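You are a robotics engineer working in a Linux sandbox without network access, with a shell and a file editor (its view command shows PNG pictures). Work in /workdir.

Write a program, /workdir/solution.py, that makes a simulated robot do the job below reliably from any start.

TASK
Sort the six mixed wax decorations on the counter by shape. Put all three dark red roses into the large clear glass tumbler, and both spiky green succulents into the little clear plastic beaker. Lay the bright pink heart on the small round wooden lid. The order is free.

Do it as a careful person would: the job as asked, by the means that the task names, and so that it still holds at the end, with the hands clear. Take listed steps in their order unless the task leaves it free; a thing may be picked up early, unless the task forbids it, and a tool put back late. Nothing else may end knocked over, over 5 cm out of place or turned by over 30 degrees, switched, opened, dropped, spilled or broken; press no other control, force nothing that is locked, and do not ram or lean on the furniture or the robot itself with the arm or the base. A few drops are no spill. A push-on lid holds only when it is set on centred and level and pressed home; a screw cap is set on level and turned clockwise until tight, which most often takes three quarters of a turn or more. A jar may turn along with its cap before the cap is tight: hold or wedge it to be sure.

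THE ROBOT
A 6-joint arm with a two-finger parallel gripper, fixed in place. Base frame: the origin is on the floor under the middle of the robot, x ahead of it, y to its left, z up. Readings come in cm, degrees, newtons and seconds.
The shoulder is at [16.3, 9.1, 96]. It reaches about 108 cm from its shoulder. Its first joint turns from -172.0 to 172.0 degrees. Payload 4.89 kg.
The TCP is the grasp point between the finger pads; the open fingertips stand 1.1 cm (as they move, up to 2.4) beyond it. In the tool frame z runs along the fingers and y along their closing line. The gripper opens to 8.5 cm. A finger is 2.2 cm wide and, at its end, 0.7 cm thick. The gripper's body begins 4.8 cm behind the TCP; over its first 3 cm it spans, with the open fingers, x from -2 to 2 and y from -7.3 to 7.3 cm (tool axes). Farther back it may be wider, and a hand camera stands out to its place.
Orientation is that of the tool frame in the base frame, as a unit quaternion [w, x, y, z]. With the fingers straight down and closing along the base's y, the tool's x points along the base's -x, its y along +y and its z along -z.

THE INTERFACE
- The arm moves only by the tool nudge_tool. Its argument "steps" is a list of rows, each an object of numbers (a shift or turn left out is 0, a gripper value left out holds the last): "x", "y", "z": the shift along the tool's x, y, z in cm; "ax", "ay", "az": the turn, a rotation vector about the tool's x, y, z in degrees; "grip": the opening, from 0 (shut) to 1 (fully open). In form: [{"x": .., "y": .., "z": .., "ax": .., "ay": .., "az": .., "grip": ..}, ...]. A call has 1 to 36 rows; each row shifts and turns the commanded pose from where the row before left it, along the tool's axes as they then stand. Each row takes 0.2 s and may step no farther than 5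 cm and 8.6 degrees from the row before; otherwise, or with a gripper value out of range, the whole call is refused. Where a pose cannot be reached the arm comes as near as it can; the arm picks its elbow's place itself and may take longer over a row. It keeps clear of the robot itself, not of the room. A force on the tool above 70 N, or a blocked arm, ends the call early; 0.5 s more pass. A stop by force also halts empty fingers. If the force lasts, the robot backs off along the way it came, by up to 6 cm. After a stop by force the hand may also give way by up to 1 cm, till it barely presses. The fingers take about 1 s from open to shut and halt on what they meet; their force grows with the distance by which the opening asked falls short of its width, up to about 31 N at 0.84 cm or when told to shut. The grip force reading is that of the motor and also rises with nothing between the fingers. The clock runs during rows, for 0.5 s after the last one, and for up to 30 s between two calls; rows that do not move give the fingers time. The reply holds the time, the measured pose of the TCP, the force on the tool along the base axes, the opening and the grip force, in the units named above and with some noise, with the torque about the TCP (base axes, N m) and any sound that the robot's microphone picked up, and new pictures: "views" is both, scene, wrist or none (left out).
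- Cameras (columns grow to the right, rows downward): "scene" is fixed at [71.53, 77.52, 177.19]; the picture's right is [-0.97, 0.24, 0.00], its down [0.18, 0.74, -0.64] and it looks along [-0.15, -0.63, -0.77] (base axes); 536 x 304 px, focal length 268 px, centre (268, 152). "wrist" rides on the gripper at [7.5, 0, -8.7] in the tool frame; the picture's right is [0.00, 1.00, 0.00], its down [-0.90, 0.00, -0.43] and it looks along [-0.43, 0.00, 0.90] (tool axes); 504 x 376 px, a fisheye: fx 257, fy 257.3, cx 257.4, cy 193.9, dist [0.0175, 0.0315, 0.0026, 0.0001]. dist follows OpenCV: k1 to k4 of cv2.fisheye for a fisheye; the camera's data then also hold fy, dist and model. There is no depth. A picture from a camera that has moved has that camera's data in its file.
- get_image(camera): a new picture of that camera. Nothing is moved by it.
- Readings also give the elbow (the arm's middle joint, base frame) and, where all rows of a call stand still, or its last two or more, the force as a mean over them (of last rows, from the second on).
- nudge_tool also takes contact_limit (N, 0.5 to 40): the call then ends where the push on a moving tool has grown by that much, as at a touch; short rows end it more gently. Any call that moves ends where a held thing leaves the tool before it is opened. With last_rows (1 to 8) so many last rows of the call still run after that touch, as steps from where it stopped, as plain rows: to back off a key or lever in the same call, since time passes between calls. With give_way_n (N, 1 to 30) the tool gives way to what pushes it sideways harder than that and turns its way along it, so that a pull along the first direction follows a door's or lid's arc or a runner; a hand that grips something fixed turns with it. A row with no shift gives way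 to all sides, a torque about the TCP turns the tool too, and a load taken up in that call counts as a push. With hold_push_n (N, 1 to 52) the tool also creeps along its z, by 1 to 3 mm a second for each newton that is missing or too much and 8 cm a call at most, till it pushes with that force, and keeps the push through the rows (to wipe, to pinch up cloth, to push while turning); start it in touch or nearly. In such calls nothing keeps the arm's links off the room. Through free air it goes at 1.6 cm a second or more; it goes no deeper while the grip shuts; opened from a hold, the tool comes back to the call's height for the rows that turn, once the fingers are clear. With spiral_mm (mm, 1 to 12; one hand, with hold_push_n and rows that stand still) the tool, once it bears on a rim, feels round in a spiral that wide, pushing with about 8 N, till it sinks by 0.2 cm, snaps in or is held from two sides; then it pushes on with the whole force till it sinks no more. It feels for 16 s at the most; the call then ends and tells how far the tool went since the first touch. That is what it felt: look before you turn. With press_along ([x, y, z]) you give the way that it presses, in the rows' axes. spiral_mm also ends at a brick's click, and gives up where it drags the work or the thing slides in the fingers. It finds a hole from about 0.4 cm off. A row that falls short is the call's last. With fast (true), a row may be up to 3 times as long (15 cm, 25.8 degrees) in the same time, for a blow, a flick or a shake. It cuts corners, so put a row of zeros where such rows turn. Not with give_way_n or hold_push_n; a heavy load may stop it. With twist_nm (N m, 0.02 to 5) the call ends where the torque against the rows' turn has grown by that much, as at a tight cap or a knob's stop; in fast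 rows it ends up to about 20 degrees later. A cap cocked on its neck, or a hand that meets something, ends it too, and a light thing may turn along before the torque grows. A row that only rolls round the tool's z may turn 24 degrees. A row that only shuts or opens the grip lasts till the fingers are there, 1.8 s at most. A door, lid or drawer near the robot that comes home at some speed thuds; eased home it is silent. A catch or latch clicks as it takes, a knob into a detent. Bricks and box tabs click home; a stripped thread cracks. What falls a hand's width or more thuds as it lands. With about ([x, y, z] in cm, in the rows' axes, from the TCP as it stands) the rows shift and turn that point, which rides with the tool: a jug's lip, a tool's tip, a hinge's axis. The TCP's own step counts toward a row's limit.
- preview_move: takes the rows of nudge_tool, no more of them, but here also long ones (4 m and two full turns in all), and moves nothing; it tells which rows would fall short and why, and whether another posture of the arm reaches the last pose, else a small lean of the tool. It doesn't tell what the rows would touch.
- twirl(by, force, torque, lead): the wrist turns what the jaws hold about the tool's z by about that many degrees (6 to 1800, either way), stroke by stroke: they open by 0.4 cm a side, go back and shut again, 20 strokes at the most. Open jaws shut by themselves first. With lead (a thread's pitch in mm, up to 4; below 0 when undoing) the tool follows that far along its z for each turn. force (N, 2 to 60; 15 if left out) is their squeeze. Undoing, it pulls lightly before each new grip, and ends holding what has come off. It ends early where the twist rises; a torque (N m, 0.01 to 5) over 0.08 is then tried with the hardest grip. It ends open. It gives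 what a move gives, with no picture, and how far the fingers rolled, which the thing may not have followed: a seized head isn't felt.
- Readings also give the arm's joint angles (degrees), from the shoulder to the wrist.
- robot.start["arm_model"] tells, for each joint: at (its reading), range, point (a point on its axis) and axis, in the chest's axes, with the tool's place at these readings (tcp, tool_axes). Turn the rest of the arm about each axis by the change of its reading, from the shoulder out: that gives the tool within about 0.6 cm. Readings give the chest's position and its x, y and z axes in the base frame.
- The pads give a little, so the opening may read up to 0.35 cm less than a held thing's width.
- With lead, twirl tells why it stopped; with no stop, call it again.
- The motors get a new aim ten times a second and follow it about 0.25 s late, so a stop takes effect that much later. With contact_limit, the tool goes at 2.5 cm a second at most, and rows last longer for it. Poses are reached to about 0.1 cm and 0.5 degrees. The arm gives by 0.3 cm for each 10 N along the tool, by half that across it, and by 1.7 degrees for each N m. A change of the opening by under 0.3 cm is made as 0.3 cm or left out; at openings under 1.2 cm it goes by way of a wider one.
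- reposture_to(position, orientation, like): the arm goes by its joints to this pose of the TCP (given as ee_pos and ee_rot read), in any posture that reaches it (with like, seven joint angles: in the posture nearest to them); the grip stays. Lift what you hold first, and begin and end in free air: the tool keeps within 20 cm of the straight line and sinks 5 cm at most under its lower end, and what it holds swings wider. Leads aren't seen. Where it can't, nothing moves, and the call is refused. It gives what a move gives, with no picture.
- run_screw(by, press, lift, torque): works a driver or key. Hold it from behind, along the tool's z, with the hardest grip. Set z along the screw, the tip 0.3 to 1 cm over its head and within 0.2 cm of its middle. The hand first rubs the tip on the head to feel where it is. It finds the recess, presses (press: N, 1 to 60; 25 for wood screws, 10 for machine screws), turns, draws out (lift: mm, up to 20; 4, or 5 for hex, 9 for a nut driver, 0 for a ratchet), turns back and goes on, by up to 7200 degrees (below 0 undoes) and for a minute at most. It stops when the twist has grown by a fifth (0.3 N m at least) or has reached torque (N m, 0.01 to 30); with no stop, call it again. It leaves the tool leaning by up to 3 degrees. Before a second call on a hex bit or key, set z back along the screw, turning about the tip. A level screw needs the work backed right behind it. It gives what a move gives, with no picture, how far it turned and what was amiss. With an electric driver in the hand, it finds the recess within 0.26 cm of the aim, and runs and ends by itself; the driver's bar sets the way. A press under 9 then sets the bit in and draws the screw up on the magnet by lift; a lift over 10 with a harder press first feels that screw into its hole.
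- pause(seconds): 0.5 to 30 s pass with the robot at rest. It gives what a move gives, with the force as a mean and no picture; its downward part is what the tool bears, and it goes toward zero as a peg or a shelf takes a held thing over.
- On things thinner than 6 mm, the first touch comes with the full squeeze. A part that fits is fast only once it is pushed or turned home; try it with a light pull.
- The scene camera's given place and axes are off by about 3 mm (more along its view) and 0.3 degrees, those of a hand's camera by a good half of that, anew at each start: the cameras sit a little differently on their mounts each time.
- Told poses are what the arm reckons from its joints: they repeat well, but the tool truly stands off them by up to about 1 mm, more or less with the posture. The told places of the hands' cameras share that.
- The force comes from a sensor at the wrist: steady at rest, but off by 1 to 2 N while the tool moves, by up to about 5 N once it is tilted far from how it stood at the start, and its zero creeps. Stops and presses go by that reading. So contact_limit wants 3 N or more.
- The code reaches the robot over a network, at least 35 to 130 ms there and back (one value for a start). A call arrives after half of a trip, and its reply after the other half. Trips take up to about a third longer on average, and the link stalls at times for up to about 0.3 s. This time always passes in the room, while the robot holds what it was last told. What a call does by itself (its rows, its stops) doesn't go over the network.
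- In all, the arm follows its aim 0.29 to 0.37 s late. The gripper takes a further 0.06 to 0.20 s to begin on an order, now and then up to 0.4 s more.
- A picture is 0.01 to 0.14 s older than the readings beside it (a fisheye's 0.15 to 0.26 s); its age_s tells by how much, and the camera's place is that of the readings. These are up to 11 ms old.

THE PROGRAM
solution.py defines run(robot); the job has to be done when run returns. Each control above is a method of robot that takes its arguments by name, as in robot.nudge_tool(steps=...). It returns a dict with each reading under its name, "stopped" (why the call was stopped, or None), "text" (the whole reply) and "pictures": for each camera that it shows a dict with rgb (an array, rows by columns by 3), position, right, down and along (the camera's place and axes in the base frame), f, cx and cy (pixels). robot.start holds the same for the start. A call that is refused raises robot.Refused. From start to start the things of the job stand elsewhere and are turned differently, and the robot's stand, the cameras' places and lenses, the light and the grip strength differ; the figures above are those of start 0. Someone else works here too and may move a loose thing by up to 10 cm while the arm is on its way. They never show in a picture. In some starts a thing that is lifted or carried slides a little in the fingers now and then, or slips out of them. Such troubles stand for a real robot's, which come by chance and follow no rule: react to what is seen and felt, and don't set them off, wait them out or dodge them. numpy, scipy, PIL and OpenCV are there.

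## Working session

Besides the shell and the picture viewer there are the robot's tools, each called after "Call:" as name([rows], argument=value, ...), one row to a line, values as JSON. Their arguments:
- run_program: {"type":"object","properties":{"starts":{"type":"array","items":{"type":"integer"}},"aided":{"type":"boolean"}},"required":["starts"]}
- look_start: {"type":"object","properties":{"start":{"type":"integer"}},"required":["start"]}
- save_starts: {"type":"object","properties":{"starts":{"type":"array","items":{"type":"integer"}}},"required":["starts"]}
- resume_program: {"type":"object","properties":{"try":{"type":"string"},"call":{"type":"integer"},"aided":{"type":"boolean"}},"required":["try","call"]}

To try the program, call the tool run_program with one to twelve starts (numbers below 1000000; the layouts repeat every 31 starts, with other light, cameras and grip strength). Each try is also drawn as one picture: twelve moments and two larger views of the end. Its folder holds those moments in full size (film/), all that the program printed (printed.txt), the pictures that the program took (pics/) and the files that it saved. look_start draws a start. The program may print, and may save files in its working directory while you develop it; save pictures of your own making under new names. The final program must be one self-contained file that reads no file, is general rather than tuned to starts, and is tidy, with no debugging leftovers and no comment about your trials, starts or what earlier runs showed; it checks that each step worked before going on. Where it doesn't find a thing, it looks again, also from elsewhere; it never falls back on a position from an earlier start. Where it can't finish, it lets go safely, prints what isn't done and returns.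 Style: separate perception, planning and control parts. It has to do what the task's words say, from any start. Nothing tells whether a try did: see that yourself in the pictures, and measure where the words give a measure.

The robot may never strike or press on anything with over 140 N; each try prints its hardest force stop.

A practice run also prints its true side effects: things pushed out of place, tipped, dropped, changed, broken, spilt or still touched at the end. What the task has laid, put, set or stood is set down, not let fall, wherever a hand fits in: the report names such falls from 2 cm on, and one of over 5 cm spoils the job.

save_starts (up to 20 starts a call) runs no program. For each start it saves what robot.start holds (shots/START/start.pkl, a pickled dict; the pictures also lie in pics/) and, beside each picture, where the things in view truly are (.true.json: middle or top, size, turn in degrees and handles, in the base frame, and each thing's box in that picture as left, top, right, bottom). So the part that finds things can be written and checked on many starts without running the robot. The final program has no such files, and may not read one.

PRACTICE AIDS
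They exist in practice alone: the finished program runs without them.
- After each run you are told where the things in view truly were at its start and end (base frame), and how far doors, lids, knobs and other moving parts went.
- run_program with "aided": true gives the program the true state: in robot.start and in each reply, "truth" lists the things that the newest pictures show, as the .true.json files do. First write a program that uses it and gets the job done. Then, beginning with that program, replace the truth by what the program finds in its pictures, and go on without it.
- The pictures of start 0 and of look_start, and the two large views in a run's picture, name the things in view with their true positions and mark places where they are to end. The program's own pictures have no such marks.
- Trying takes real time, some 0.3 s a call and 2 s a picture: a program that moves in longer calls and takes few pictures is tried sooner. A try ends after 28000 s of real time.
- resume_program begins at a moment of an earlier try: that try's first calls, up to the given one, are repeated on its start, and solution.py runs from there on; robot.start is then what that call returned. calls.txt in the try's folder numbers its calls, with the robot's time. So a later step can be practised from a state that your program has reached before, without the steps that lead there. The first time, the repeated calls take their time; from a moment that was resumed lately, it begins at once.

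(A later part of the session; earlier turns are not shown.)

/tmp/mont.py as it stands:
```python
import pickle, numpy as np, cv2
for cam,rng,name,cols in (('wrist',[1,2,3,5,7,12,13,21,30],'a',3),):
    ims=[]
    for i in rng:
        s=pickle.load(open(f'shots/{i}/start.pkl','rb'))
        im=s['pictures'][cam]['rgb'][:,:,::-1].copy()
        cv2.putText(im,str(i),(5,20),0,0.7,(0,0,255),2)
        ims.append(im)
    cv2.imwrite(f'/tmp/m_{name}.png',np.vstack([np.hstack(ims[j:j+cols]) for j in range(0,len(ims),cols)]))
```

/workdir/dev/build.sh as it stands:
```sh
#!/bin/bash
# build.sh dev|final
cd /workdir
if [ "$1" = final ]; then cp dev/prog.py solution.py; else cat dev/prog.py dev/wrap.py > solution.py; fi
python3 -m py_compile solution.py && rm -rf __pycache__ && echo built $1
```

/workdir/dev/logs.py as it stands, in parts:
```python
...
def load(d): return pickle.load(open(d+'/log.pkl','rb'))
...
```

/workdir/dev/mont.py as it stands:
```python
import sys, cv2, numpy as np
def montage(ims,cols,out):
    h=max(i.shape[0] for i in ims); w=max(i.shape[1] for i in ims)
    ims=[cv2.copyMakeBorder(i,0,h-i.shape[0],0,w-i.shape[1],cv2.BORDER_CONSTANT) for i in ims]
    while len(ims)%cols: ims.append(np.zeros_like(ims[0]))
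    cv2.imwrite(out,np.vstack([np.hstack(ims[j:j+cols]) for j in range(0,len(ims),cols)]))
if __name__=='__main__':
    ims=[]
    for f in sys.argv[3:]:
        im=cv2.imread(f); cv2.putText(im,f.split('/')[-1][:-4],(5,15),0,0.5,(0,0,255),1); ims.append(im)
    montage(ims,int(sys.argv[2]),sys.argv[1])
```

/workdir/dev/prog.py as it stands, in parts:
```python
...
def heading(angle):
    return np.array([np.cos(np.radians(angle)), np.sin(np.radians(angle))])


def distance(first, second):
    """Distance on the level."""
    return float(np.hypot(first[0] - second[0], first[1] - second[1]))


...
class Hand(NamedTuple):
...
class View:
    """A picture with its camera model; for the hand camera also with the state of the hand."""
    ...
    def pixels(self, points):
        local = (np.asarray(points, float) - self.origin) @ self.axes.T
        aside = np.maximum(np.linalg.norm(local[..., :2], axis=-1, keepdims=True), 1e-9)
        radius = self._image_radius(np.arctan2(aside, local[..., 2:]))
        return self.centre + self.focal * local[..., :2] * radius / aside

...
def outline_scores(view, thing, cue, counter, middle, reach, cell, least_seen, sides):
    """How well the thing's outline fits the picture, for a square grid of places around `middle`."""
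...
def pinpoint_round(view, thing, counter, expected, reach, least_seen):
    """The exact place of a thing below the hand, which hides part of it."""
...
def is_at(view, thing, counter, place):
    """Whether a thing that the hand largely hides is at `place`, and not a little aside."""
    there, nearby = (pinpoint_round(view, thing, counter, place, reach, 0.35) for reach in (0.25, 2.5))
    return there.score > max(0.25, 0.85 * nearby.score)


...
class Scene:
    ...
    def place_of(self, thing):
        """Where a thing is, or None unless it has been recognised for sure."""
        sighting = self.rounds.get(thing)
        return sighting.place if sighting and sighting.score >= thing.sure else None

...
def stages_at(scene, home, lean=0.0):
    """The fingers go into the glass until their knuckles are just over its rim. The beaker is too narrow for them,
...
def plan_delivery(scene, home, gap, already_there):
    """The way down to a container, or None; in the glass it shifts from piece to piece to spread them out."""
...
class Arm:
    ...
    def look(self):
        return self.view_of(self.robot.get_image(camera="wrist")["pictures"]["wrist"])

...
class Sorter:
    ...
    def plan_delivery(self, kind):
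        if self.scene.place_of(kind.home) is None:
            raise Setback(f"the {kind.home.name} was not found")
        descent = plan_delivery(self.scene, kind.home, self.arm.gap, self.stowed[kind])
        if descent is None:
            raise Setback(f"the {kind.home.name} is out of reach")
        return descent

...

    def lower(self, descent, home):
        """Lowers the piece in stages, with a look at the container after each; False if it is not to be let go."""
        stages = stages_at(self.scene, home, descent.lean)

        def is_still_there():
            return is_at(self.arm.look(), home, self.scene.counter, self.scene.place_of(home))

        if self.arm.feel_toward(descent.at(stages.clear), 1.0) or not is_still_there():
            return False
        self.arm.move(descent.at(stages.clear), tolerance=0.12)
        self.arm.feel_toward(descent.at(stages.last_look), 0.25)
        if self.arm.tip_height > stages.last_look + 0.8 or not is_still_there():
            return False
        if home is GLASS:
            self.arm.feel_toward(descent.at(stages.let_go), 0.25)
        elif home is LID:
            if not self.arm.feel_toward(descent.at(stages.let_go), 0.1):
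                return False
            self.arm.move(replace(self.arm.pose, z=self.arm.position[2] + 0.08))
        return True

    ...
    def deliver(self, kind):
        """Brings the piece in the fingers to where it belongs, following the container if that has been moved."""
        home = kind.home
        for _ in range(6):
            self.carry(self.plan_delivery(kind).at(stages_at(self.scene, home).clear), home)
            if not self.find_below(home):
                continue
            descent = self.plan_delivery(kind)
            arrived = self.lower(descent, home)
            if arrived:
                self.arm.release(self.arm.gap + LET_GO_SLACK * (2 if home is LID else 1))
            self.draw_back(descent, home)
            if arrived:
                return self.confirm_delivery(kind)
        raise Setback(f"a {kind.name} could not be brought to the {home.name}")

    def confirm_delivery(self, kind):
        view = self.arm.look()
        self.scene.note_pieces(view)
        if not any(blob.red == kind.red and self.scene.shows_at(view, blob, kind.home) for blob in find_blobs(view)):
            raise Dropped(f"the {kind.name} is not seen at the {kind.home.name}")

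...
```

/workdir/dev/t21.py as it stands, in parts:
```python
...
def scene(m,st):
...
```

Call:
run_program(starts=[1003,1004,1005,1006,1007,1008,1009,1010,1011,1012,1014,1015])

```text
start 1003: the program ran to its end; ended at 316 s after 173 calls; force stops 0; side effects: none; picture: runs/020_start1003/film.png
truly, at the start (base frame, cm): wax rose middle [73.8, 17.6, 93.0], turned -5.0 degrees; candle glass middle [76.0, -18.0, 95.6], turned 50.0 degrees; wax rose middle [78.2, 5.8, 93.0], turned -90.0 degrees; wax rose middle [80.2, 15.7, 92.9], turned -97.0 degrees; wax succulent middle [71.8, 5.8, 93.2], turned -90.0 degrees; plastic beaker middle [65.8, -19.6, 94.2], turned -86.0 degrees; wax succulent middle [81.5, 11.4, 93.1], turned -90.0 degrees; wax heart middle [73.1, 10.6, 92.7], turned 98.0 degrees; wooden candle lid middle [82.4, 37.8, 91.7], turned 102.0 degrees
truly, at the end (base frame, cm): candle glass middle [76.0, -18.0, 95.6], turned 50.0 degrees; wax succulent middle [65.9, -19.4, 92.6], turned -137.0 degrees; plastic beaker middle [65.8, -19.5, 94.2], turned -86.0 degrees; wax succulent middle [65.7, -19.5, 94.9], turned -81.0 degrees; wax heart middle [82.9, 38.0, 93.2], turned 115.0 degrees; wooden candle lid middle [82.4, 37.8, 91.7], turned 102.0 degrees; number two cork trivet middle [75.0, 11.3, 91.5], turned -90.0 degrees; soy wax slab middle [90.3, 57.0, 96.4], turned -93.0 degrees; candle wick middle [98.7, 18.4, 97.3], turned 30.0 degrees
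All six decorations are sorted.

start 1004: the program ran to its end; ended at 343 s after 188 calls; force stops 0; side effects: none; picture: runs/020_start1004/film.png
truly, at the start (base frame, cm): wax rose middle [64.2, 21.1, 93.0], turned -39.0 degrees; candle glass middle [78.3, -3.3, 95.6], turned 95.0 degrees; wax rose middle [69.0, 18.1, 93.0], turned 176.0 degrees; wax rose middle [67.6, 32.2, 92.9], turned 68.0 degrees; wax succulent middle [69.8, 25.9, 93.2], turned -90.0 degrees; plastic beaker middle [91.0, 15.9, 94.2], turned 150.0 degrees; wax succulent middle [76.5, 25.2, 93.1], turned -90.0 degrees; wax heart middle [64.2, 27.4, 92.7], turned 36.0 degrees; wooden candle lid middle [66.3, 70.2, 91.7], turned -86.0 degrees
truly, at the end (base frame, cm): wax rose middle [77.4, -4.8, 93.5], turned -30.0 degrees; candle glass middle [78.3, -3.3, 95.6], turned 95.0 degrees; wax rose middle [76.8, -1.9, 93.3], turned 139.0 degrees; wax rose middle [79.5, -2.4, 93.2], turned 31.0 degrees; wax succulent middle [91.1, 15.6, 92.6], turned -109.0 degrees; plastic beaker middle [91.2, 15.8, 94.2], turned 150.0 degrees; wax succulent middle [91.4, 15.5, 94.9], turned -105.0 degrees; wax heart middle [66.4, 70.2, 93.2], turned 64.0 degrees; wooden candle lid middle [66.3, 70.2, 91.7], turned -86.0 degrees; number two cork trivet middle [70.0, 25.2, 91.5], turned -90.0 degrees
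Setback: the piece slipped out of the fingers.
All six decorations are sorted.

start 1005: the program ran to its end; ended at 295 s after 172 calls; force stops 0; side effects: none; picture: runs/020_start1005/film.png
truly, at the start (base frame, cm): wax rose middle [67.3, 20.4, 93.0], turned -164.0 degrees; candle glass middle [57.2, -1.8, 95.6], turned -19.0 degrees; wax rose middle [76.5, 19.6, 93.0], turned 156.0 degrees; wax rose middle [74.0, 30.6, 92.9], turned -90.0 degrees; wax succulent middle [72.3, 25.4, 93.2], turned 6.0 degrees; plastic beaker middle [66.6, 4.8, 94.2], turned 84.0 degrees; wax succulent middle [77.3, 25.0, 93.1], turned -90.0 degrees; wax heart middle [64.8, 28.5, 92.7], turned 5.0 degrees; wooden candle lid middle [63.7, 42.3, 91.7], turned -163.0 degrees
truly, at the end (base frame, cm): candle glass middle [57.2, -1.8, 95.6], turned -19.0 degrees; wax succulent middle [66.5, 4.5, 92.6], turned -11.0 degrees; plastic beaker middle [66.6, 4.7, 94.2], turned 83.0 degrees; wax succulent middle [66.5, 4.4, 94.9], turned -107.0 degrees; wax heart middle [63.8, 42.6, 93.2], turned 13.0 degrees; wooden candle lid middle [63.7, 42.3, 91.7], turned -163.0 degrees; number two cork trivet middle [70.8, 25.0, 91.5], turned -90.0 degrees; candle wick middle [88.7, 23.4, 97.3], turned 30.0 degrees
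truly, parts that move: top wax counter drawer slides from 0 (shut) to 475 (open) mm: 0 at the start, 0 to 0 on the way, 0 at the end
All six decorations are sorted.

start 1006: the program ran to its end; ended at 292 s after 167 calls; force stops 0; side effects: none; picture: runs/020_start1006/film.png
truly, at the start (base frame, cm): wax rose middle [64.8, 1.8, 93.0], turned 98.0 degrees; candle glass middle [56.0, -22.3, 95.6], turned -153.0 degrees; wax rose middle [68.2, -4.4, 93.0], turned -90.0 degrees; wax rose middle [68.2, 6.8, 92.9], turned -90.0 degrees; wax succulent middle [61.8, -4.4, 93.2], turned -90.0 degrees; plastic beaker middle [71.7, -20.3, 94.2], turned 73.0 degrees; wax succulent middle [71.2, 2.3, 93.1], turned 77.0 degrees; wax heart middle [59.9, 2.8, 92.7], turned -138.0 degrees; wooden candle lid middle [67.7, 26.6, 91.7], turned -31.0 degrees
truly, at the end (base frame, cm): wax rose middle [56.1, -22.5, 95.3], turned 76.0 degrees; candle glass middle [56.0, -22.3, 95.6], turned -153.0 degrees; wax succulent middle [71.6, -20.0, 92.6], turned -93.0 degrees; plastic beaker middle [71.7, -20.2, 94.2], turned 72.0 degrees; wax succulent middle [71.6, -20.4, 94.9], turned 57.0 degrees; wax heart middle [67.7, 26.4, 93.2], turned -128.0 degrees; wooden candle lid middle [67.7, 26.6, 91.7], turned -31.0 degrees; number two cork trivet middle [65.0, 1.2, 91.5], turned -90.0 degrees; candle wick middle [90.2, 20.2, 97.3], turned -10.0 degrees; soy wax slab middle [80.3, 46.8, 96.4], turned -93.0 degrees; wick tin middle [90.3, 18.6, 94.0], turned -90.0 degrees; soy wax slab middle [80.3, 46.8, 92.8], turned -82.0 degrees
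All six decorations are sorted.

start 1007: the program ran to its end; ended at 298 s after 170 calls; force stops 0; side effects: none; picture: runs/020_start1007/film.png
truly, at the start (base frame, cm): wax rose middle [66.0, 31.2, 93.0], turned -152.0 degrees; candle glass middle [70.1, 9.3, 95.6], turned -174.0 degrees; wax rose middle [73.2, 25.0, 93.0], turned -90.0 degrees; wax rose middle [73.2, 36.2, 92.9], turned -90.0 degrees; wax succulent middle [66.8, 25.0, 93.2], turned -90.0 degrees; plastic beaker middle [86.0, 15.1, 94.2], turned -1.0 degrees; wax succulent middle [71.5, 31.4, 93.1], turned 118.0 degrees; wax heart middle [68.6, 37.2, 92.7], turned -39.0 degrees; wooden candle lid middle [69.1, 57.1, 91.7], turned 124.0 degrees
truly, at the end (base frame, cm): candle glass middle [70.1, 9.3, 95.6], turned -174.0 degrees; wax rose middle [68.3, 10.4, 93.3], turned -90.0 degrees; wax rose middle [71.6, 9.9, 93.2], turned -86.0 degrees; wax succulent middle [85.9, 15.1, 94.9], turned -121.0 degrees; plastic beaker middle [85.9, 15.1, 94.2], turned -1.0 degrees; wax succulent middle [86.0, 14.8, 92.5], turned 110.0 degrees; wax heart middle [69.1, 57.1, 93.2], turned -23.0 degrees; wooden candle lid middle [69.1, 57.1, 91.7], turned 124.0 degrees; number two cork trivet middle [70.0, 30.6, 91.5], turned -90.0 degrees
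truly, parts that move: top wax counter drawer slides from 0 (shut) to 475 (open) mm: 0 at the start, 0 to 0 on the way, 0 at the end
All six decorations are sorted.

start 1008: the program ran to its end; ended at 305 s after 172 calls; force stops 0; side effects: none; picture: runs/020_start1008/film.png
truly, at the start (base frame, cm): wax rose middle [66.0, 18.5, 93.0], turned 9.0 degrees; candle glass middle [68.3, 0.2, 95.6], turned -98.0 degrees; wax rose middle [72.6, 10.2, 93.0], turned 1.0 degrees; wax rose middle [71.8, 16.2, 92.9], turned -127.0 degrees; wax succulent middle [63.9, 12.9, 93.2], turned -88.0 degrees; plastic beaker middle [68.4, -11.2, 94.2], turned 124.0 degrees; wax succulent middle [77.1, 17.6, 93.1], turned -155.0 degrees; wax heart middle [71.9, 22.2, 92.7], turned -60.0 degrees; wooden candle lid middle [61.6, 36.3, 91.7], turned -30.0 degrees
truly, at the end (base frame, cm): wax rose middle [68.5, 0.4, 95.3], turned -14.0 degrees; candle glass middle [68.3, 0.2, 95.6], turned -98.0 degrees; wax succulent middle [68.4, -11.0, 94.9], turned -122.0 degrees; plastic beaker middle [68.4, -11.1, 94.2], turned 124.0 degrees; wax succulent middle [68.1, -11.2, 92.5], turned -168.0 degrees; wax heart middle [61.4, 36.0, 93.2], turned -43.0 degrees; wooden candle lid middle [61.6, 36.3, 91.7], turned -30.0 degrees; number two cork trivet middle [70.0, 17.5, 91.5], turned -90.0 degrees
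All six decorations are sorted.

start 1009: the program ran to its end; ended at 299 s after 173 calls; force stops 0; side effects: none; picture: runs/020_start1009/film.png
truly, at the start (base frame, cm): wax rose middle [70.0, 25.5, 93.0], turned -142.0 degrees; candle glass middle [60.5, 22.1, 95.6], turned -97.0 degrees; wax rose middle [74.5, 30.3, 93.0], turned 84.0 degrees; wax rose middle [77.7, 26.5, 92.9], turned -4.0 degrees; wax succulent middle [72.4, 19.4, 93.2], turned -90.0 degrees; plastic beaker middle [73.8, -1.1, 94.2], turned 169.0 degrees; wax succulent middle [79.3, 20.2, 93.1], turned 103.0 degrees; wax heart middle [80.9, 30.6, 92.7], turned 157.0 degrees; wooden candle lid middle [87.6, 40.8, 91.7], turned 167.0 degrees
truly, at the end (base frame, cm): wax rose middle [60.7, 22.0, 95.3], turned -135.0 degrees; candle glass middle [60.5, 22.1, 95.6], turned -97.0 degrees; wax rose middle [59.1, 21.7, 93.3], turned 96.0 degrees; wax rose middle [61.4, 22.7, 93.2], turned 32.0 degrees; wax succulent middle [73.5, -1.4, 92.6], turned -120.0 degrees; plastic beaker middle [73.8, -1.2, 94.2], turned 170.0 degrees; wax succulent middle [73.4, -1.5, 94.9], turned 85.0 degrees; wax heart middle [87.5, 40.8, 93.2], turned 161.0 degrees; wooden candle lid middle [87.6, 40.8, 91.7], turned 167.0 degrees; number two cork trivet middle [75.6, 25.0, 91.5], turned -90.0 degrees; candle wick middle [88.7, 23.4, 97.3], turned 30.0 degrees; candle wick middle [90.2, 25.2, 97.3], turned -10.0 degrees; candle wick middle [90.3, 22.0, 97.3], turned -90.0 degrees; candle wick middle [91.9, 23.6, 97.3], turned -50.0 degrees; wick tin middle [90.3, 23.6, 94.0], turned -90.0 degrees
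All six decorations are sorted.

start 1010: the program ran to its end; ended at 325 s after 169 calls; force stops 0; side effects: none; picture: runs/020_start1010/film.png
truly, at the start (base frame, cm): wax rose middle [65.9, 31.2, 93.0], turned -118.0 degrees; candle glass middle [71.2, -14.8, 95.6], turned -27.0 degrees; wax rose middle [73.2, 26.3, 93.0], turned -90.0 degrees; wax rose middle [73.2, 37.5, 92.9], turned -90.0 degrees; wax succulent middle [66.8, 26.3, 93.2], turned -90.0 degrees; plastic beaker middle [87.2, 15.3, 94.2], turned -178.0 degrees; wax succulent middle [76.5, 31.9, 93.1], turned -90.0 degrees; wax heart middle [66.8, 37.5, 92.7], turned -90.0 degrees; wooden candle lid middle [70.8, 60.0, 91.7], turned -80.0 degrees; number two cork trivet middle [70.0, 31.9, 91.5], turned -90.0 degrees
truly, at the end (base frame, cm): candle glass middle [71.2, -14.8, 95.6], turned -27.0 degrees; wax succulent middle [87.1, 15.6, 94.9], turned -149.0 degrees; plastic beaker middle [87.2, 15.3, 94.2], turned -179.0 degrees; wax succulent middle [87.2, 15.0, 92.5], turned -94.0 degrees; wax heart middle [70.5, 59.9, 93.2], turned -75.0 degrees; wooden candle lid middle [70.8, 60.0, 91.7], turned -80.0 degrees; number two cork trivet middle [70.0, 31.9, 91.5], turned -90.0 degrees
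truly, parts that move: top wax counter drawer slides from 0 (shut) to 475 (open) mm: 0 at the start, 0 to 0 on the way, 0 at the end
All six decorations are sorted.

start 1011: the program ran to its end; ended at 821 s after 441 calls; force stops 0; side effects: none; picture: runs/020_start1011/film.png
truly, at the start (base frame, cm): wax rose middle [67.4, 30.0, 93.0], turned -90.0 degrees; candle glass middle [71.9, 1.1, 95.6], turned -5.0 degrees; wax rose middle [77.4, 28.0, 93.0], turned -171.0 degrees; wax rose middle [78.3, 34.4, 92.9], turned 102.0 degrees; wax succulent middle [70.7, 24.4, 93.2], turned -90.0 degrees; plastic beaker middle [79.1, 11.0, 94.2], turned 142.0 degrees; wax succulent middle [72.4, 30.3, 93.1], turned 105.0 degrees; wax heart middle [70.7, 35.6, 92.7], turned -90.0 degrees; wooden candle lid middle [75.3, 46.3, 91.7], turned 64.0 degrees
truly, at the end (base frame, cm): wax rose middle [70.3, 2.3, 93.8], turned -100.0 degrees; candle glass middle [71.9, 1.1, 95.6], turned -5.0 degrees; wax rose middle [70.5, -0.5, 93.3], turned 130.0 degrees; wax succulent middle [80.6, 8.3, 95.0], turned 120.0 degrees; plastic beaker middle [80.5, 8.0, 94.2], turned 160.0 degrees; wax heart middle [75.3, 46.1, 93.2], turned -124.0 degrees; wooden candle lid middle [75.3, 46.3, 91.7], turned 64.0 degrees; number two cork trivet middle [73.9, 29.9, 91.5], turned -90.0 degrees
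truly, parts that move: top wax counter drawer slides from 0 (shut) to 475 (open) mm: 0 at the start, 0 to 0 on the way, 0 at the end
Setback: the piece slipped out of the fingers.
Setback: a succulent could not be brought to the beaker.
Setback: the piece slipped out of the fingers.
Not done: 1 of 2 succulent(s) not known to be at the beaker.

start 1012: the program ran to its end; ended at 317 s after 173 calls; force stops 0; side effects: none; picture: runs/020_start1012/film.png
truly, at the start (base frame, cm): wax rose middle [62.0, 33.6, 93.0], turned 89.0 degrees; candle glass middle [63.2, -14.5, 95.6], turned 33.0 degrees; wax rose middle [66.5, 26.7, 93.0], turned -120.0 degrees; wax rose middle [65.7, 38.9, 92.9], turned 110.0 degrees; wax succulent middle [61.8, 27.4, 93.2], turned -90.0 degrees; plastic beaker middle [79.6, 17.3, 94.2], turned 97.0 degrees; wax succulent middle [71.5, 33.0, 93.1], turned -90.0 degrees; wax heart middle [66.6, 32.5, 92.7], turned 23.0 degrees; wooden candle lid middle [58.2, 63.3, 91.7], turned -160.0 degrees
truly, at the end (base frame, cm): wax rose middle [62.6, -12.7, 93.5], turned 20.0 degrees; candle glass middle [63.2, -14.5, 95.6], turned 33.0 degrees; wax rose middle [61.1, -14.8, 93.3], turned 153.0 degrees; wax rose middle [64.6, -15.4, 93.2], turned 45.0 degrees; wax succulent middle [79.9, 17.7, 92.6], turned -76.0 degrees; plastic beaker middle [79.8, 17.6, 94.2], turned 96.0 degrees; wax succulent middle [79.8, 17.3, 94.9], turned -83.0 degrees; wax heart middle [58.2, 63.5, 93.2], turned 56.0 degrees; wooden candle lid middle [58.2, 63.3, 91.7], turned -160.0 degrees; number two cork trivet middle [65.0, 33.0, 91.5], turned -90.0 degrees
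All six decorations are sorted.

start 1014: the program ran to its end; ended at 331 s after 182 calls; force stops 0; side effects: none; picture: runs/020_start1014/film.png
truly, at the start (base frame, cm): wax rose middle [57.2, 20.9, 93.0], turned -124.0 degrees; candle glass middle [59.0, -7.7, 95.6], turned 150.0 degrees; wax rose middle [64.8, 13.1, 93.0], turned 156.0 degrees; wax rose middle [63.6, 23.6, 92.9], turned -2.0 degrees; wax succulent middle [63.2, 18.5, 93.2], turned 6.0 degrees; plastic beaker middle [91.0, 0.6, 94.2], turned 156.0 degrees; wax succulent middle [68.6, 18.8, 93.1], turned 68.0 degrees; wax heart middle [67.7, 24.3, 92.7], turned 158.0 degrees; wooden candle lid middle [75.9, 39.9, 91.7], turned 17.0 degrees
truly, at the end (base frame, cm): candle glass middle [59.0, -7.7, 95.6], turned 150.0 degrees; wax succulent middle [90.8, 0.8, 94.9], turned -55.0 degrees; plastic beaker middle [91.0, 0.8, 94.2], turned 155.0 degrees; wax succulent middle [91.1, 1.1, 92.5], turned 110.0 degrees; wax heart middle [75.9, 39.9, 93.2], turned -173.0 degrees; wooden candle lid middle [75.9, 39.9, 91.7], turned 17.0 degrees; number two cork trivet middle [62.4, 20.0, 91.5], turned -90.0 degrees
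truly, parts that move: left wax counter cupboard door turns from 0 (shut) to 94 (open) degrees: 0 at the start, 0 to 0 on the way, 0 at the end
Setback: a heart is no longer where it was.
All six decorations are sorted.

start 1015: the program ran to its end; ended at 360 s after 195 calls; force stops 0; side effects: none; picture: runs/020_start1015/film.png
truly, at the start (base frame, cm): wax rose middle [61.5, 20.7, 93.0], turned 117.0 degrees; candle glass middle [62.6, -19.6, 95.6], turned -60.0 degrees; wax rose middle [70.1, 15.4, 93.0], turned 66.0 degrees; wax rose middle [63.3, 26.8, 92.9], turned 49.0 degrees; wax succulent middle [64.0, 13.8, 93.2], turned -102.0 degrees; plastic beaker middle [91.3, 7.9, 94.2], turned -138.0 degrees; wax succulent middle [71.9, 20.0, 93.1], turned -90.0 degrees; wax heart middle [66.6, 20.7, 92.7], turned 105.0 degrees; wooden candle lid middle [57.4, 53.7, 91.7], turned -109.0 degrees; number two cork trivet middle [65.4, 20.0, 91.5], turned -90.0 degrees
truly, at the end (base frame, cm): candle glass middle [62.6, -19.6, 95.6], turned -60.0 degrees; wax succulent middle [91.2, 7.6, 92.6], turned -98.0 degrees; plastic beaker middle [91.4, 7.8, 94.2], turned -137.0 degrees; wax succulent middle [91.7, 7.6, 94.9], turned -99.0 degrees; wax heart middle [57.3, 53.5, 93.2], turned -156.0 degrees; wooden candle lid middle [57.4, 53.7, 91.7], turned -109.0 degrees; number two cork trivet middle [65.4, 20.0, 91.5], turned -90.0 degrees
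truly, parts that move: top wax counter drawer slides from 0 (shut) to 475 (open) mm: 0 at the start, 0 to 0 on the way, 0 at the end; second wax counter drawer slides from 0 (shut) to 475 (open) mm: 0 at the start, 0 to 0 on the way, 0 at the end
Setback: the fingers closed on nothing.
All six decorations are sorted.
```

```bash
cd /workdir; d=runs/020_start1011; ls $d $d/pics | head -20; ls $d/pics | wc -l; sed -n 1,3p $d/calls.txt | cut -c1-300; wc -l $d/calls.txt; grep -n "get_image" $d/calls.txt | cut -d: -f2- | awk '{printf "%s ",$1}' | cut -c1-900
```

```text
runs/020_start1011:
calls.txt
film
film.png
pics
printed.txt
solution.py

runs/020_start1011/pics:
000_scene.json
000_scene.png
000_wrist.json
000_wrist.png
004_wrist.json
004_wrist.png
006_wrist.json
006_wrist.png
009_wrist.json
009_wrist.png
013_wrist.json
266
1 1.0 s nudge_tool
2 6.5 s nudge_tool
3 6.6 s get_image
441 runs/020_start1011/calls.txt
3 5 7 10 12 16 32 34 36 38 40 42 44 46 51 61 63 66 72 76 88 90 93 97 99 102 106 108 111 115 117 120 124 126 129 133 135 138 149 151 153 155 157 159 161 163 165 167 169 171 173 178 190 192 195 200 204 215 217 220 225 229 241 243 246 251 255 257 259 261 263 265 267 269 274 286 288 291 295 297 300 304 306 309 313 315 318 322 324 327 334 336 338 340 343 345 348 351 353 355 357 360 362 364 366 368 370 373 375 379 392 394 397 401 405 407 409 411 414 416 419 422 424 426 428 431 433 435 437 439 441 
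```

View /workdir/runs/020_start1011/film.png

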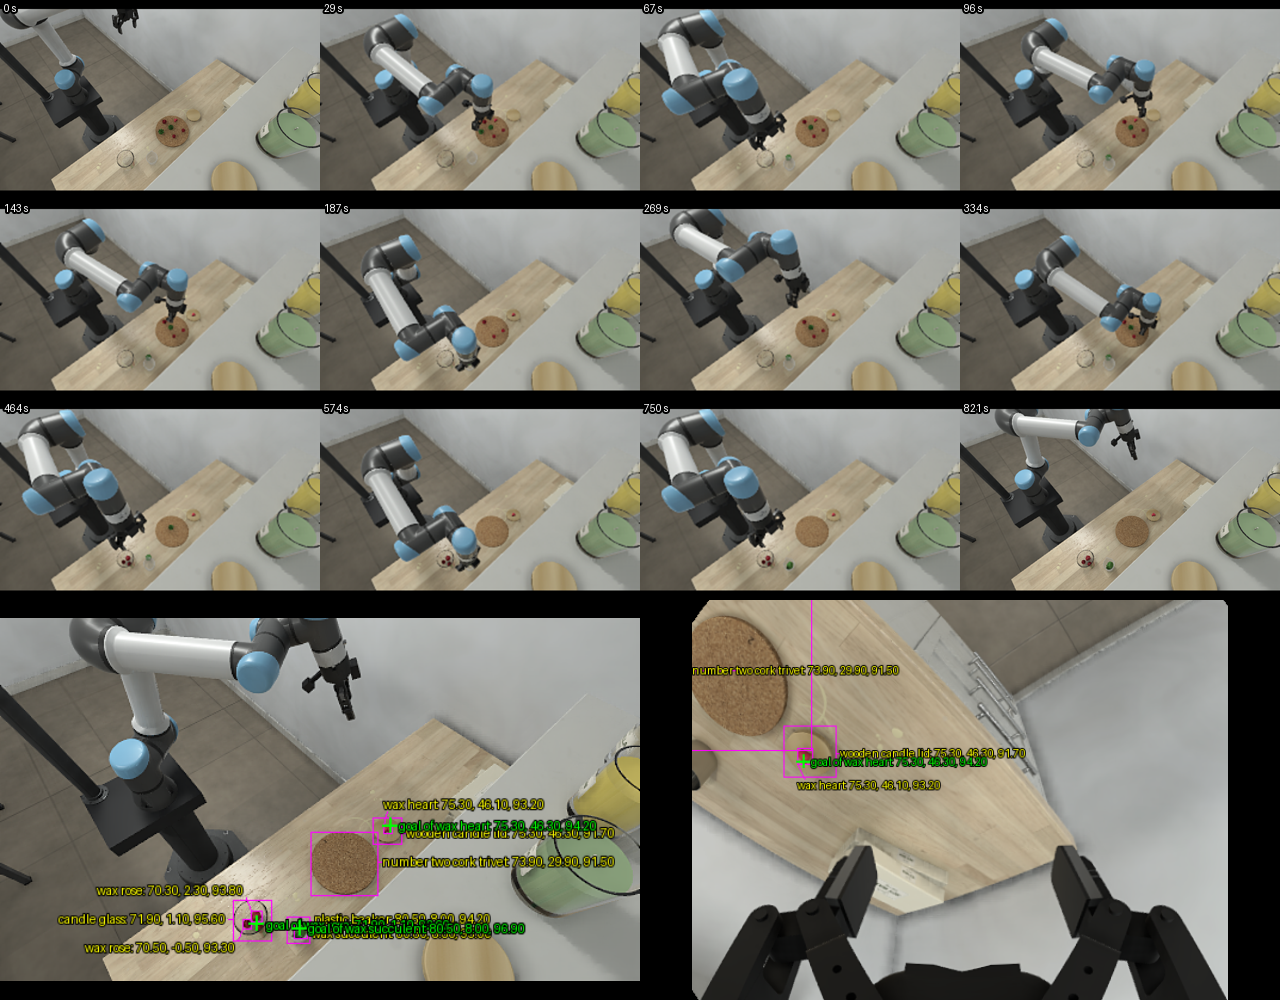

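```bash
cd /workdir; d=runs/020_start1011; ls $d/pics/*wrist.png | sed 's/.*\///; s/_wrist.png//' | tr '\n' ' ' | cut -c1-420; echo; python3 - <<'E'
import glob,json,sys,cv2
sys.path.insert(0,'/workdir/dev')
from mont import montage
F=sorted(glob.glob('/workdir/runs/020_start1011/pics/*wrist.png'))
calls=[int(l.split()[0]) for l in open('/workdir/runs/020_start1011/calls.txt') if 'get_image' in l]
M=dict(zip(calls,F[1:]))
ims=[]
for n in (88,90,93,97,102,138,295,300,327):
    im=cv2.imread(M[n]); j=json.load(open(M[n][:-3]+'json')); cv2.putText(im,str(n),(5,15),0,0.5,(0,0,255),1); ims.append(im[40:330,100:410] if False else im); print(n,M[n][-13:],j.get('position'))
montage(ims,3,'/tmp/m.png')
E
```

```text
000 004 006 009 013 015 021 041 044 046 049 051 054 056 059 066 078 081 084 091 096 110 113 116 120 123 126 130 133 136 140 143 146 150 153 156 160 163 166 179 181 183 185 188 190 192 194 197 199 201 203 205 211 224 226 230 235 240 252 254 257 262 267 280 282 285 290 294 297 299 301 303 305 307 309 315 328 330 333 337 339 342 347 349 352 356 358 361 365 368 371 378 380 382 384 388 390 393 396 399 401 403 406 408 410 

88 110_wrist.png [73.68, 7.78, 114.8]
90 113_wrist.png [73.15, 7.61, 109.53]
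93 116_wrist.png [73.14, 7.39, 108.58]
97 120_wrist.png [73.15, 7.5, 114.66]
102 126_wrist.png [73.02, 7.39, 108.56]
138 166_wrist.png [73.09, 7.67, 108.6]
295 337_wrist.png [73.13, 7.41, 114.68]
300 342_wrist.png [72.98, 7.6, 108.63]
327 371_wrist.png [73.11, 7.5, 108.65]
```

View /tmp/m.png

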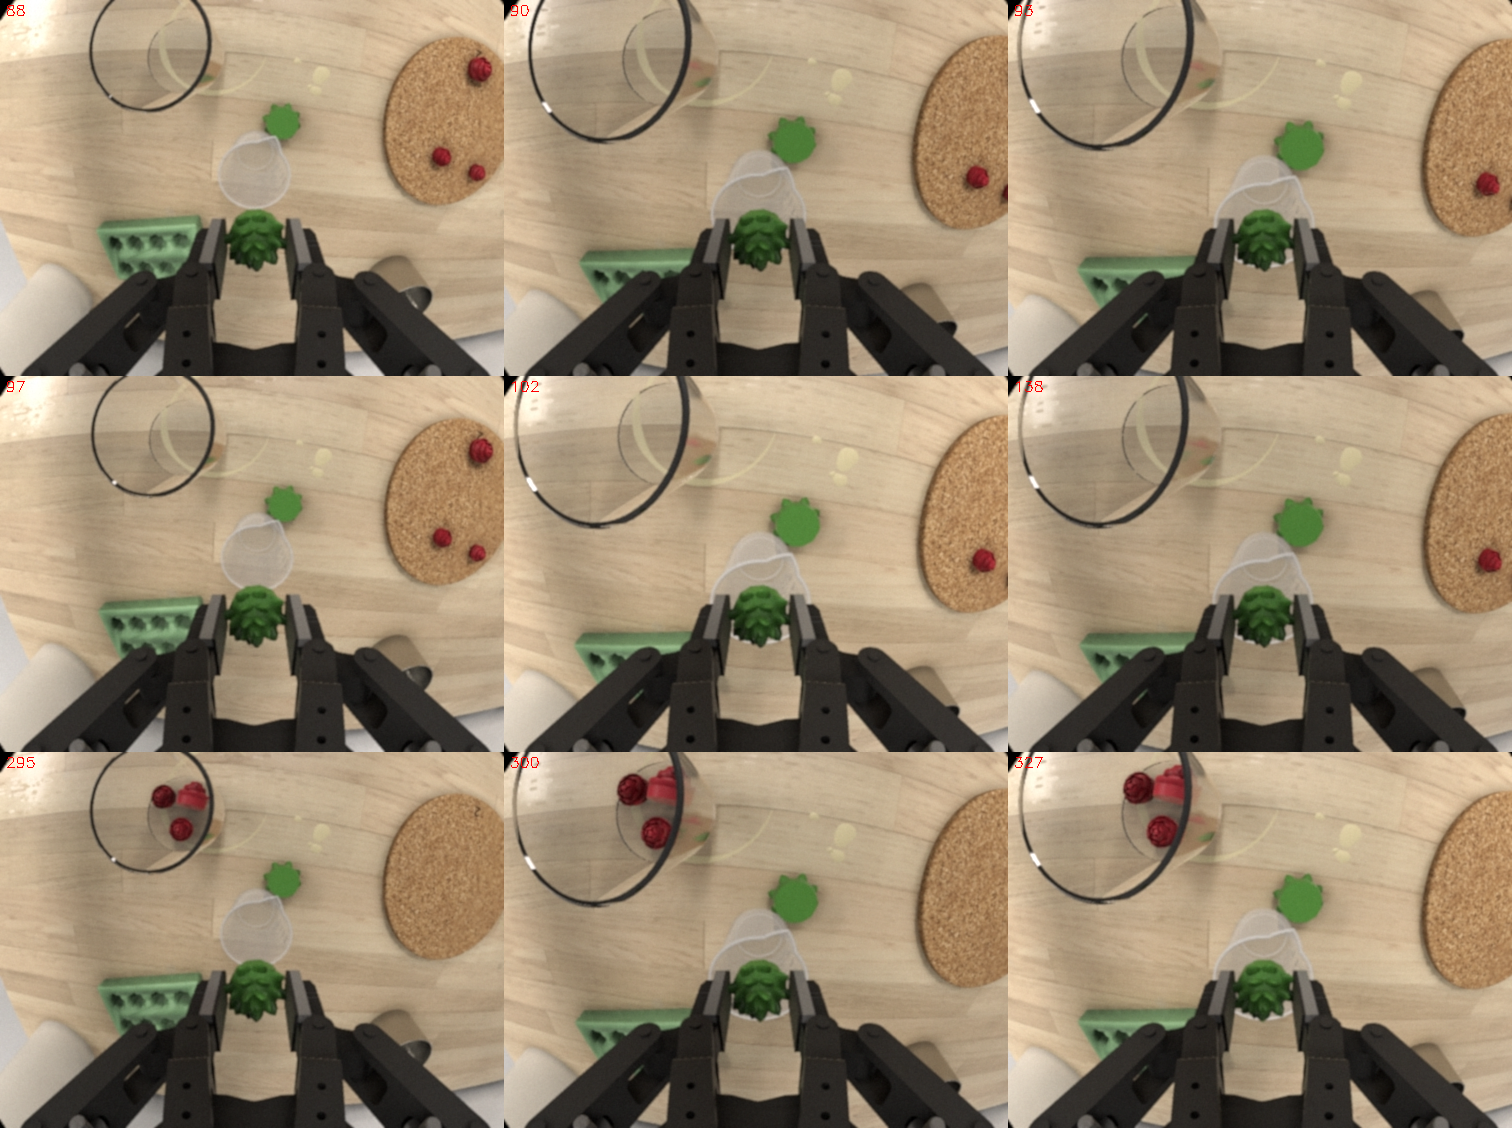

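```bash
cd /workdir; cat > dev/raw.py <<'E'
"""views of an unaided run, rebuilt from its picture files"""
import glob,json,sys,cv2,numpy as np
sys.path.insert(0,'/workdir/dev')
import prog
def files(d):
    F=sorted(glob.glob(d+'/pics/*wrist.png'),key=lambda f:int(f.split('/')[-1].split('_')[0]))
    calls=[int(l.split()[0]) for l in open(d+'/calls.txt') if 'get_image' in l]
    return dict(zip([0]+calls,F))
def pic(f):
    j=json.load(open(f[:-3]+'json')); j['rgb']=cv2.imread(f)[:,:,::-1].copy(); return j
def view(d,n,gap,carrying,m=prog):
    M=files(d); j0=pic(M[0]); j=pic(M[n])
    A0=np.diag([-1.,1,-1]); C=lambda j:np.array([j['right'],j['down'],j['along']]).T
    axes=C(j)@np.linalg.inv(C(j0))@A0
    return m.View(j,m.Hand(np.array(j['position'])-axes@prog.HAND_CAMERA,axes,gap,carrying))
E
cat > dev/t26.py <<'E'
import sys; sys.path.insert(0,'/workdir/dev')
import raw,prog,numpy as np,cv2
from mont import montage
d='/workdir/runs/020_start1011'; B=prog.BEAKER; ims=[]
for a,b,c in ((88,90,93),(97,99,102),(295,297,300)):
    s=prog.pinpoint_round(raw.view(d,a,3.2,True),B,91.,np.array([80.5,8.]),12,0.6); print(a,round(s.score,2),s.place.round(2))
    for n in (b,c):
        v=raw.view(d,n,3.2,True)
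        t,nb=(prog.pinpoint_round(v,B,91.,s.place,r,0.35) for r in (0.25,2.5))
        parts=[prog.outline_scores(v,sh,cue,91.,t.place,0.04,0.04,0.35,64).max() for sh,cue in ((B,prog.pale_patch),(prog.replace(B,foot=0.),prog.pale_line))]
        print('  ',n,round(t.score,2),t.place.round(2),round(nb.score,2),nb.place.round(2),np.round(parts,2))
        im=raw.pic(raw.files(d)[n])['rgb'][:,:,::-1].copy(); im[~v.clear]//=2; im=cv2.resize(im,None,fx=3,fy=3)
        for z,r in((97.3,2.6),(91,2.0)):
            for k in range(0,360,10):
                p=v.pixels(np.append(s.place+r*prog.heading(k),z)); cv2.circle(im,tuple(map(int,p*3+1)),1,(0,0,255),-1)
        ims.append(im[380:900,530:1030])
montage(ims[:3],3,'/tmp/m.png')
E
python3 dev/t26.py
```

```text
88 0.6 [80.58  8.28]
   90 0.39 [80.54  8.28] 0.32 [81.18  7.92] [0.32 0.5 ]
   93 0.25 [80.5   8.32] 0.43 [81.18  7.88] [0.22 0.3 ]
97 0.56 [80.54  8.28]
   99 0.37 [80.54  8.24] 0.31 [81.22  7.92] [0.32 0.48]
   102 0.23 [80.54  8.24] 0.44 [81.14  7.8 ] [0.24 0.26]
295 0.57 [80.54  8.28]
   297 0.35 [80.54  8.28] 0.3 [81.14  7.84] [0.28 0.51]
   300 0.22 [80.62  8.16] 0.46 [81.18  7.76] [0.19 0.28]
```

View /tmp/m.png

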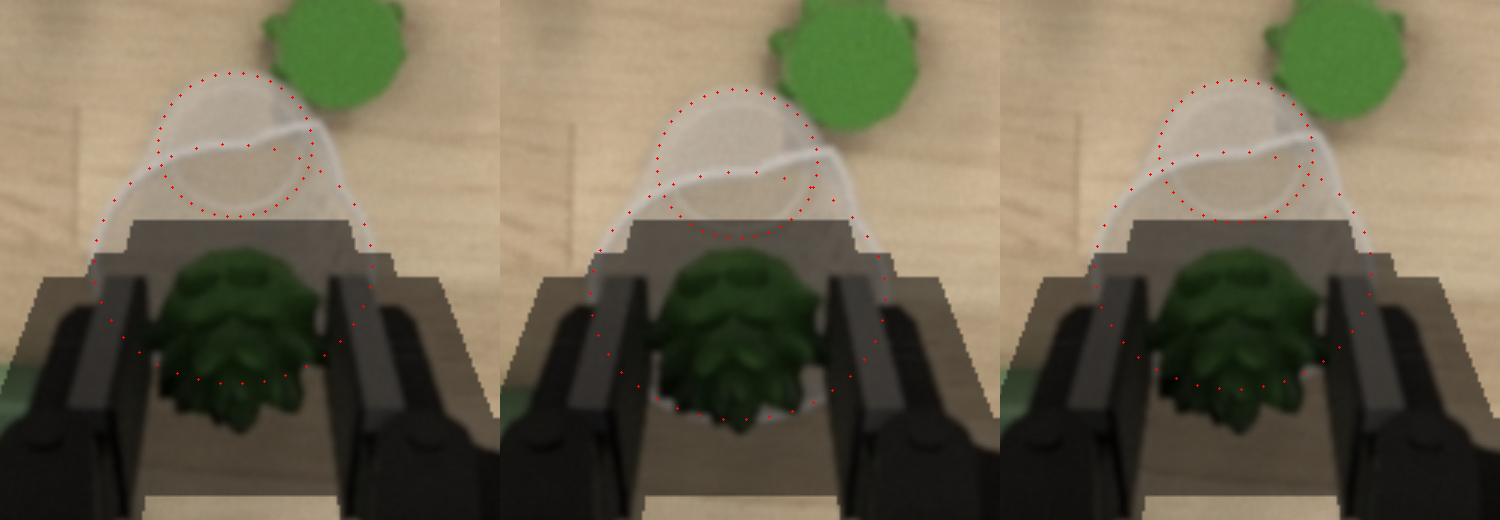

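```bash
cd /workdir; sed -n 24,33p runs/020_start1011/calls.txt; sed -n 325,335p runs/020_start1011/calls.txt; python3 - <<'E'
import sys,cv2
sys.path.insert(0,'/workdir/dev')
import raw
from mont import montage
M=raw.files('/workdir/runs/020_start1011'); ims=[]
for n in (5,16,34,334,336,405):
    im=cv2.imread(M[n]); cv2.putText(im,str(n),(5,15),0,0.5,(0,0,255),1); ims.append(im)
montage(ims,3,'/tmp/m.png')
E
```

```text
24 51.2 s nudge_tool
25 52.3 s nudge_tool
26 54.8 s nudge_tool
27 56.2 s nudge_tool
28 57.7 s nudge_tool
29 59.4 s nudge_tool
30 61.9 s nudge_tool
31 64.0 s nudge_tool
32 64.1 s get_image
33 67.3 s nudge_tool
325 576.2 s nudge_tool
326 578.3 s nudge_tool
327 578.4 s get_image
328 580.0 s nudge_tool
329 582.1 s nudge_tool
330 583.6 s nudge_tool
331 585.5 s nudge_tool
332 588.0 s nudge_tool
333 590.1 s nudge_tool
334 590.2 s get_image
335 593.5 s nudge_tool
```

View /tmp/m.png

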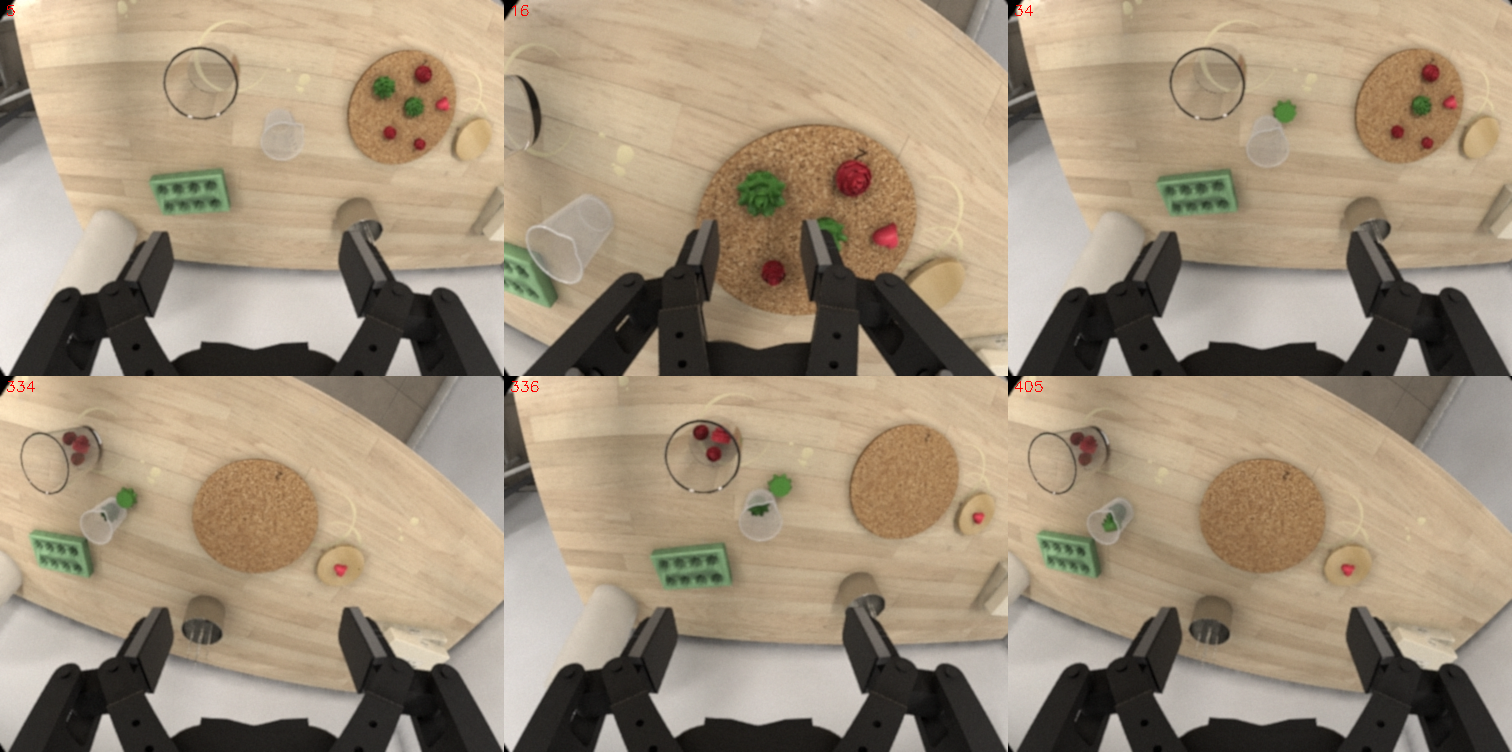

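```bash
cd /workdir; python3 - <<'E'
p='/workdir/dev/prog.py'; s=open(p).read()
def rep(a,b):
    global s
    assert s.count(a)==1,(s.count(a),a); s=s.replace(a,b)
rep('''    def lower(self, descent, home):
        """Lowers the piece in stages, with a look at the container after each; False if it is not to be let go."""
        stages = stages_at(self.scene, home, descent.lean)

        def is_still_there():
            return is_at(self.arm.look(), home, self.scene.counter, self.scene.place_of(home))
''','''    def lower(self, descent, home, watch):
        """Lowers the piece in stages, with `watch` looking at the container after each; False if the piece is not
        to be let go."""
        stages = stages_at(self.scene, home, descent.lean)

        def is_still_there():
            return not watch or is_at(self.arm.look(), home, self.scene.counter, self.scene.place_of(home))
''')
rep('''        """Brings the piece in the fingers to where it belongs, following the container if that has been moved."""
        home = kind.home
''','''        """Brings the piece in the fingers to where it belongs, following the container if that has been moved.
        The close looks show little of it, so a second full view that finds it in the same place overrules them."""
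        home, doubted = kind.home, []
''')
rep('''            descent = self.plan_delivery(kind)
            arrived = self.lower(descent, home)
''','''            descent, place = self.plan_delivery(kind), self.scene.place_of(home)
            arrived = self.lower(descent, home, watch=all(distance(place, earlier) > 0.4 for earlier in doubted))
''')
rep('''                return self.confirm_delivery(kind)
''','''                return self.confirm_delivery(kind)
            doubted.append(place)
''')
open(p,'w').write(s)
E
awk 'length>120{print FILENAME": "FNR}' dev/prog.py; dev/build.sh dev; cp dev/prog.py dev/prog_v8.py
```

```text
built dev
```

Call:
run_program(starts=[1011], aided=true)

```text
start 1011: the program ran to its end; ended at 364 s after 200 calls; force stops 0; side effects: none; picture: runs/021_start1011/film.png
truly, at the start (base frame, cm): wax rose middle [67.4, 30.0, 93.0], turned -90.0 degrees; candle glass middle [71.9, 1.1, 95.6], turned -5.0 degrees; wax rose middle [77.4, 28.0, 93.0], turned -171.0 degrees; wax rose middle [78.3, 34.4, 92.9], turned 102.0 degrees; wax succulent middle [70.7, 24.4, 93.2], turned -90.0 degrees; plastic beaker middle [79.1, 11.0, 94.2], turned 142.0 degrees; wax succulent middle [72.4, 30.3, 93.1], turned 105.0 degrees; wax heart middle [70.7, 35.6, 92.7], turned -90.0 degrees; wooden candle lid middle [75.3, 46.3, 91.7], turned 64.0 degrees
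truly, at the end (base frame, cm): wax rose middle [72.7, -0.5, 93.7], turned 165.0 degrees; candle glass middle [71.9, 1.1, 95.6], turned -5.0 degrees; wax rose middle [69.8, 1.1, 93.3], turned 160.0 degrees; wax succulent middle [79.2, 10.9, 92.6], turned -110.0 degrees; plastic beaker middle [79.1, 11.0, 94.2], turned 142.0 degrees; wax succulent middle [79.2, 11.4, 94.9], turned 83.0 degrees; wax heart middle [75.5, 46.2, 93.2], turned -80.0 degrees; wooden candle lid middle [75.3, 46.3, 91.7], turned 64.0 degrees; number two cork trivet middle [73.9, 30.0, 91.5], turned -90.0 degrees
truly, parts that move: top wax counter drawer slides from 0 (shut) to 475 (open) mm: 0 at the start, 0 to 0 on the way, 0 at the end
Setback: the fingers closed on nothing.
All six decorations are sorted.
```

```bash
cd /workdir; cat > dev/resume.py <<'E'

_run2 = run
def run(robot):
    pics = robot.start.setdefault('pictures', {}) or {}
    for c in ('wrist', 'scene'):
        if c not in pics: pics[c] = robot.get_image(camera=c)['pictures'][c]
    robot.start['pictures'] = pics
    _run2(robot)
E
cat dev/prog.py dev/wrap.py dev/resume.py > solution.py; sed -n 35,37p runs/020_start1011/calls.txt
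```

```text
35 71.5 s nudge_tool
36 71.6 s get_image
37 75.8 s nudge_tool
```

Call:
resume_program(try="020_start1011", call=35, aided=true)

```text
start 1011: the program ran to its end; ended at 435 s after 204 calls; force stops 0; side effects: wax heart was dropped, not set down; picture: runs/022_start1011/film.png
truly, at the start (base frame, cm): wax rose middle [67.4, 30.0, 93.0], turned -90.0 degrees; candle glass middle [71.9, 1.1, 95.6], turned -5.0 degrees; wax rose middle [77.4, 28.0, 93.0], turned -171.0 degrees; wax rose middle [78.3, 34.4, 92.9], turned 102.0 degrees; wax succulent middle [70.7, 24.4, 93.2], turned -90.0 degrees; plastic beaker middle [79.1, 11.0, 94.2], turned 142.0 degrees; wax succulent middle [72.4, 30.3, 93.1], turned 105.0 degrees; wax heart middle [70.7, 35.6, 92.7], turned -90.0 degrees; wooden candle lid middle [75.3, 46.3, 91.7], turned 64.0 degrees
truly, at the end (base frame, cm): wax rose middle [73.9, 1.0, 93.5], turned -61.0 degrees; candle glass middle [71.9, 1.1, 95.6], turned -5.0 degrees; wax rose middle [71.2, 1.4, 93.3], turned 153.0 degrees; wax rose middle [72.1, -1.0, 93.3], turned -87.0 degrees; wax succulent middle [80.7, 8.3, 94.9], turned 136.0 degrees; plastic beaker middle [80.7, 8.1, 94.2], turned 158.0 degrees; wax succulent middle [80.7, 8.1, 92.5], turned 79.0 degrees; wax heart middle [75.7, 44.3, 93.2], turned -126.0 degrees; wooden candle lid middle [75.3, 46.3, 91.7], turned 64.0 degrees; number two cork trivet middle [74.0, 29.9, 91.5], turned -90.0 degrees
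truly, parts that move: top wax counter drawer slides from 0 (shut) to 475 (open) mm: 0 at the start, 0 to 0 on the way, 0 at the end
Setback: the piece slipped out of the fingers.
All six decorations are sorted.
```

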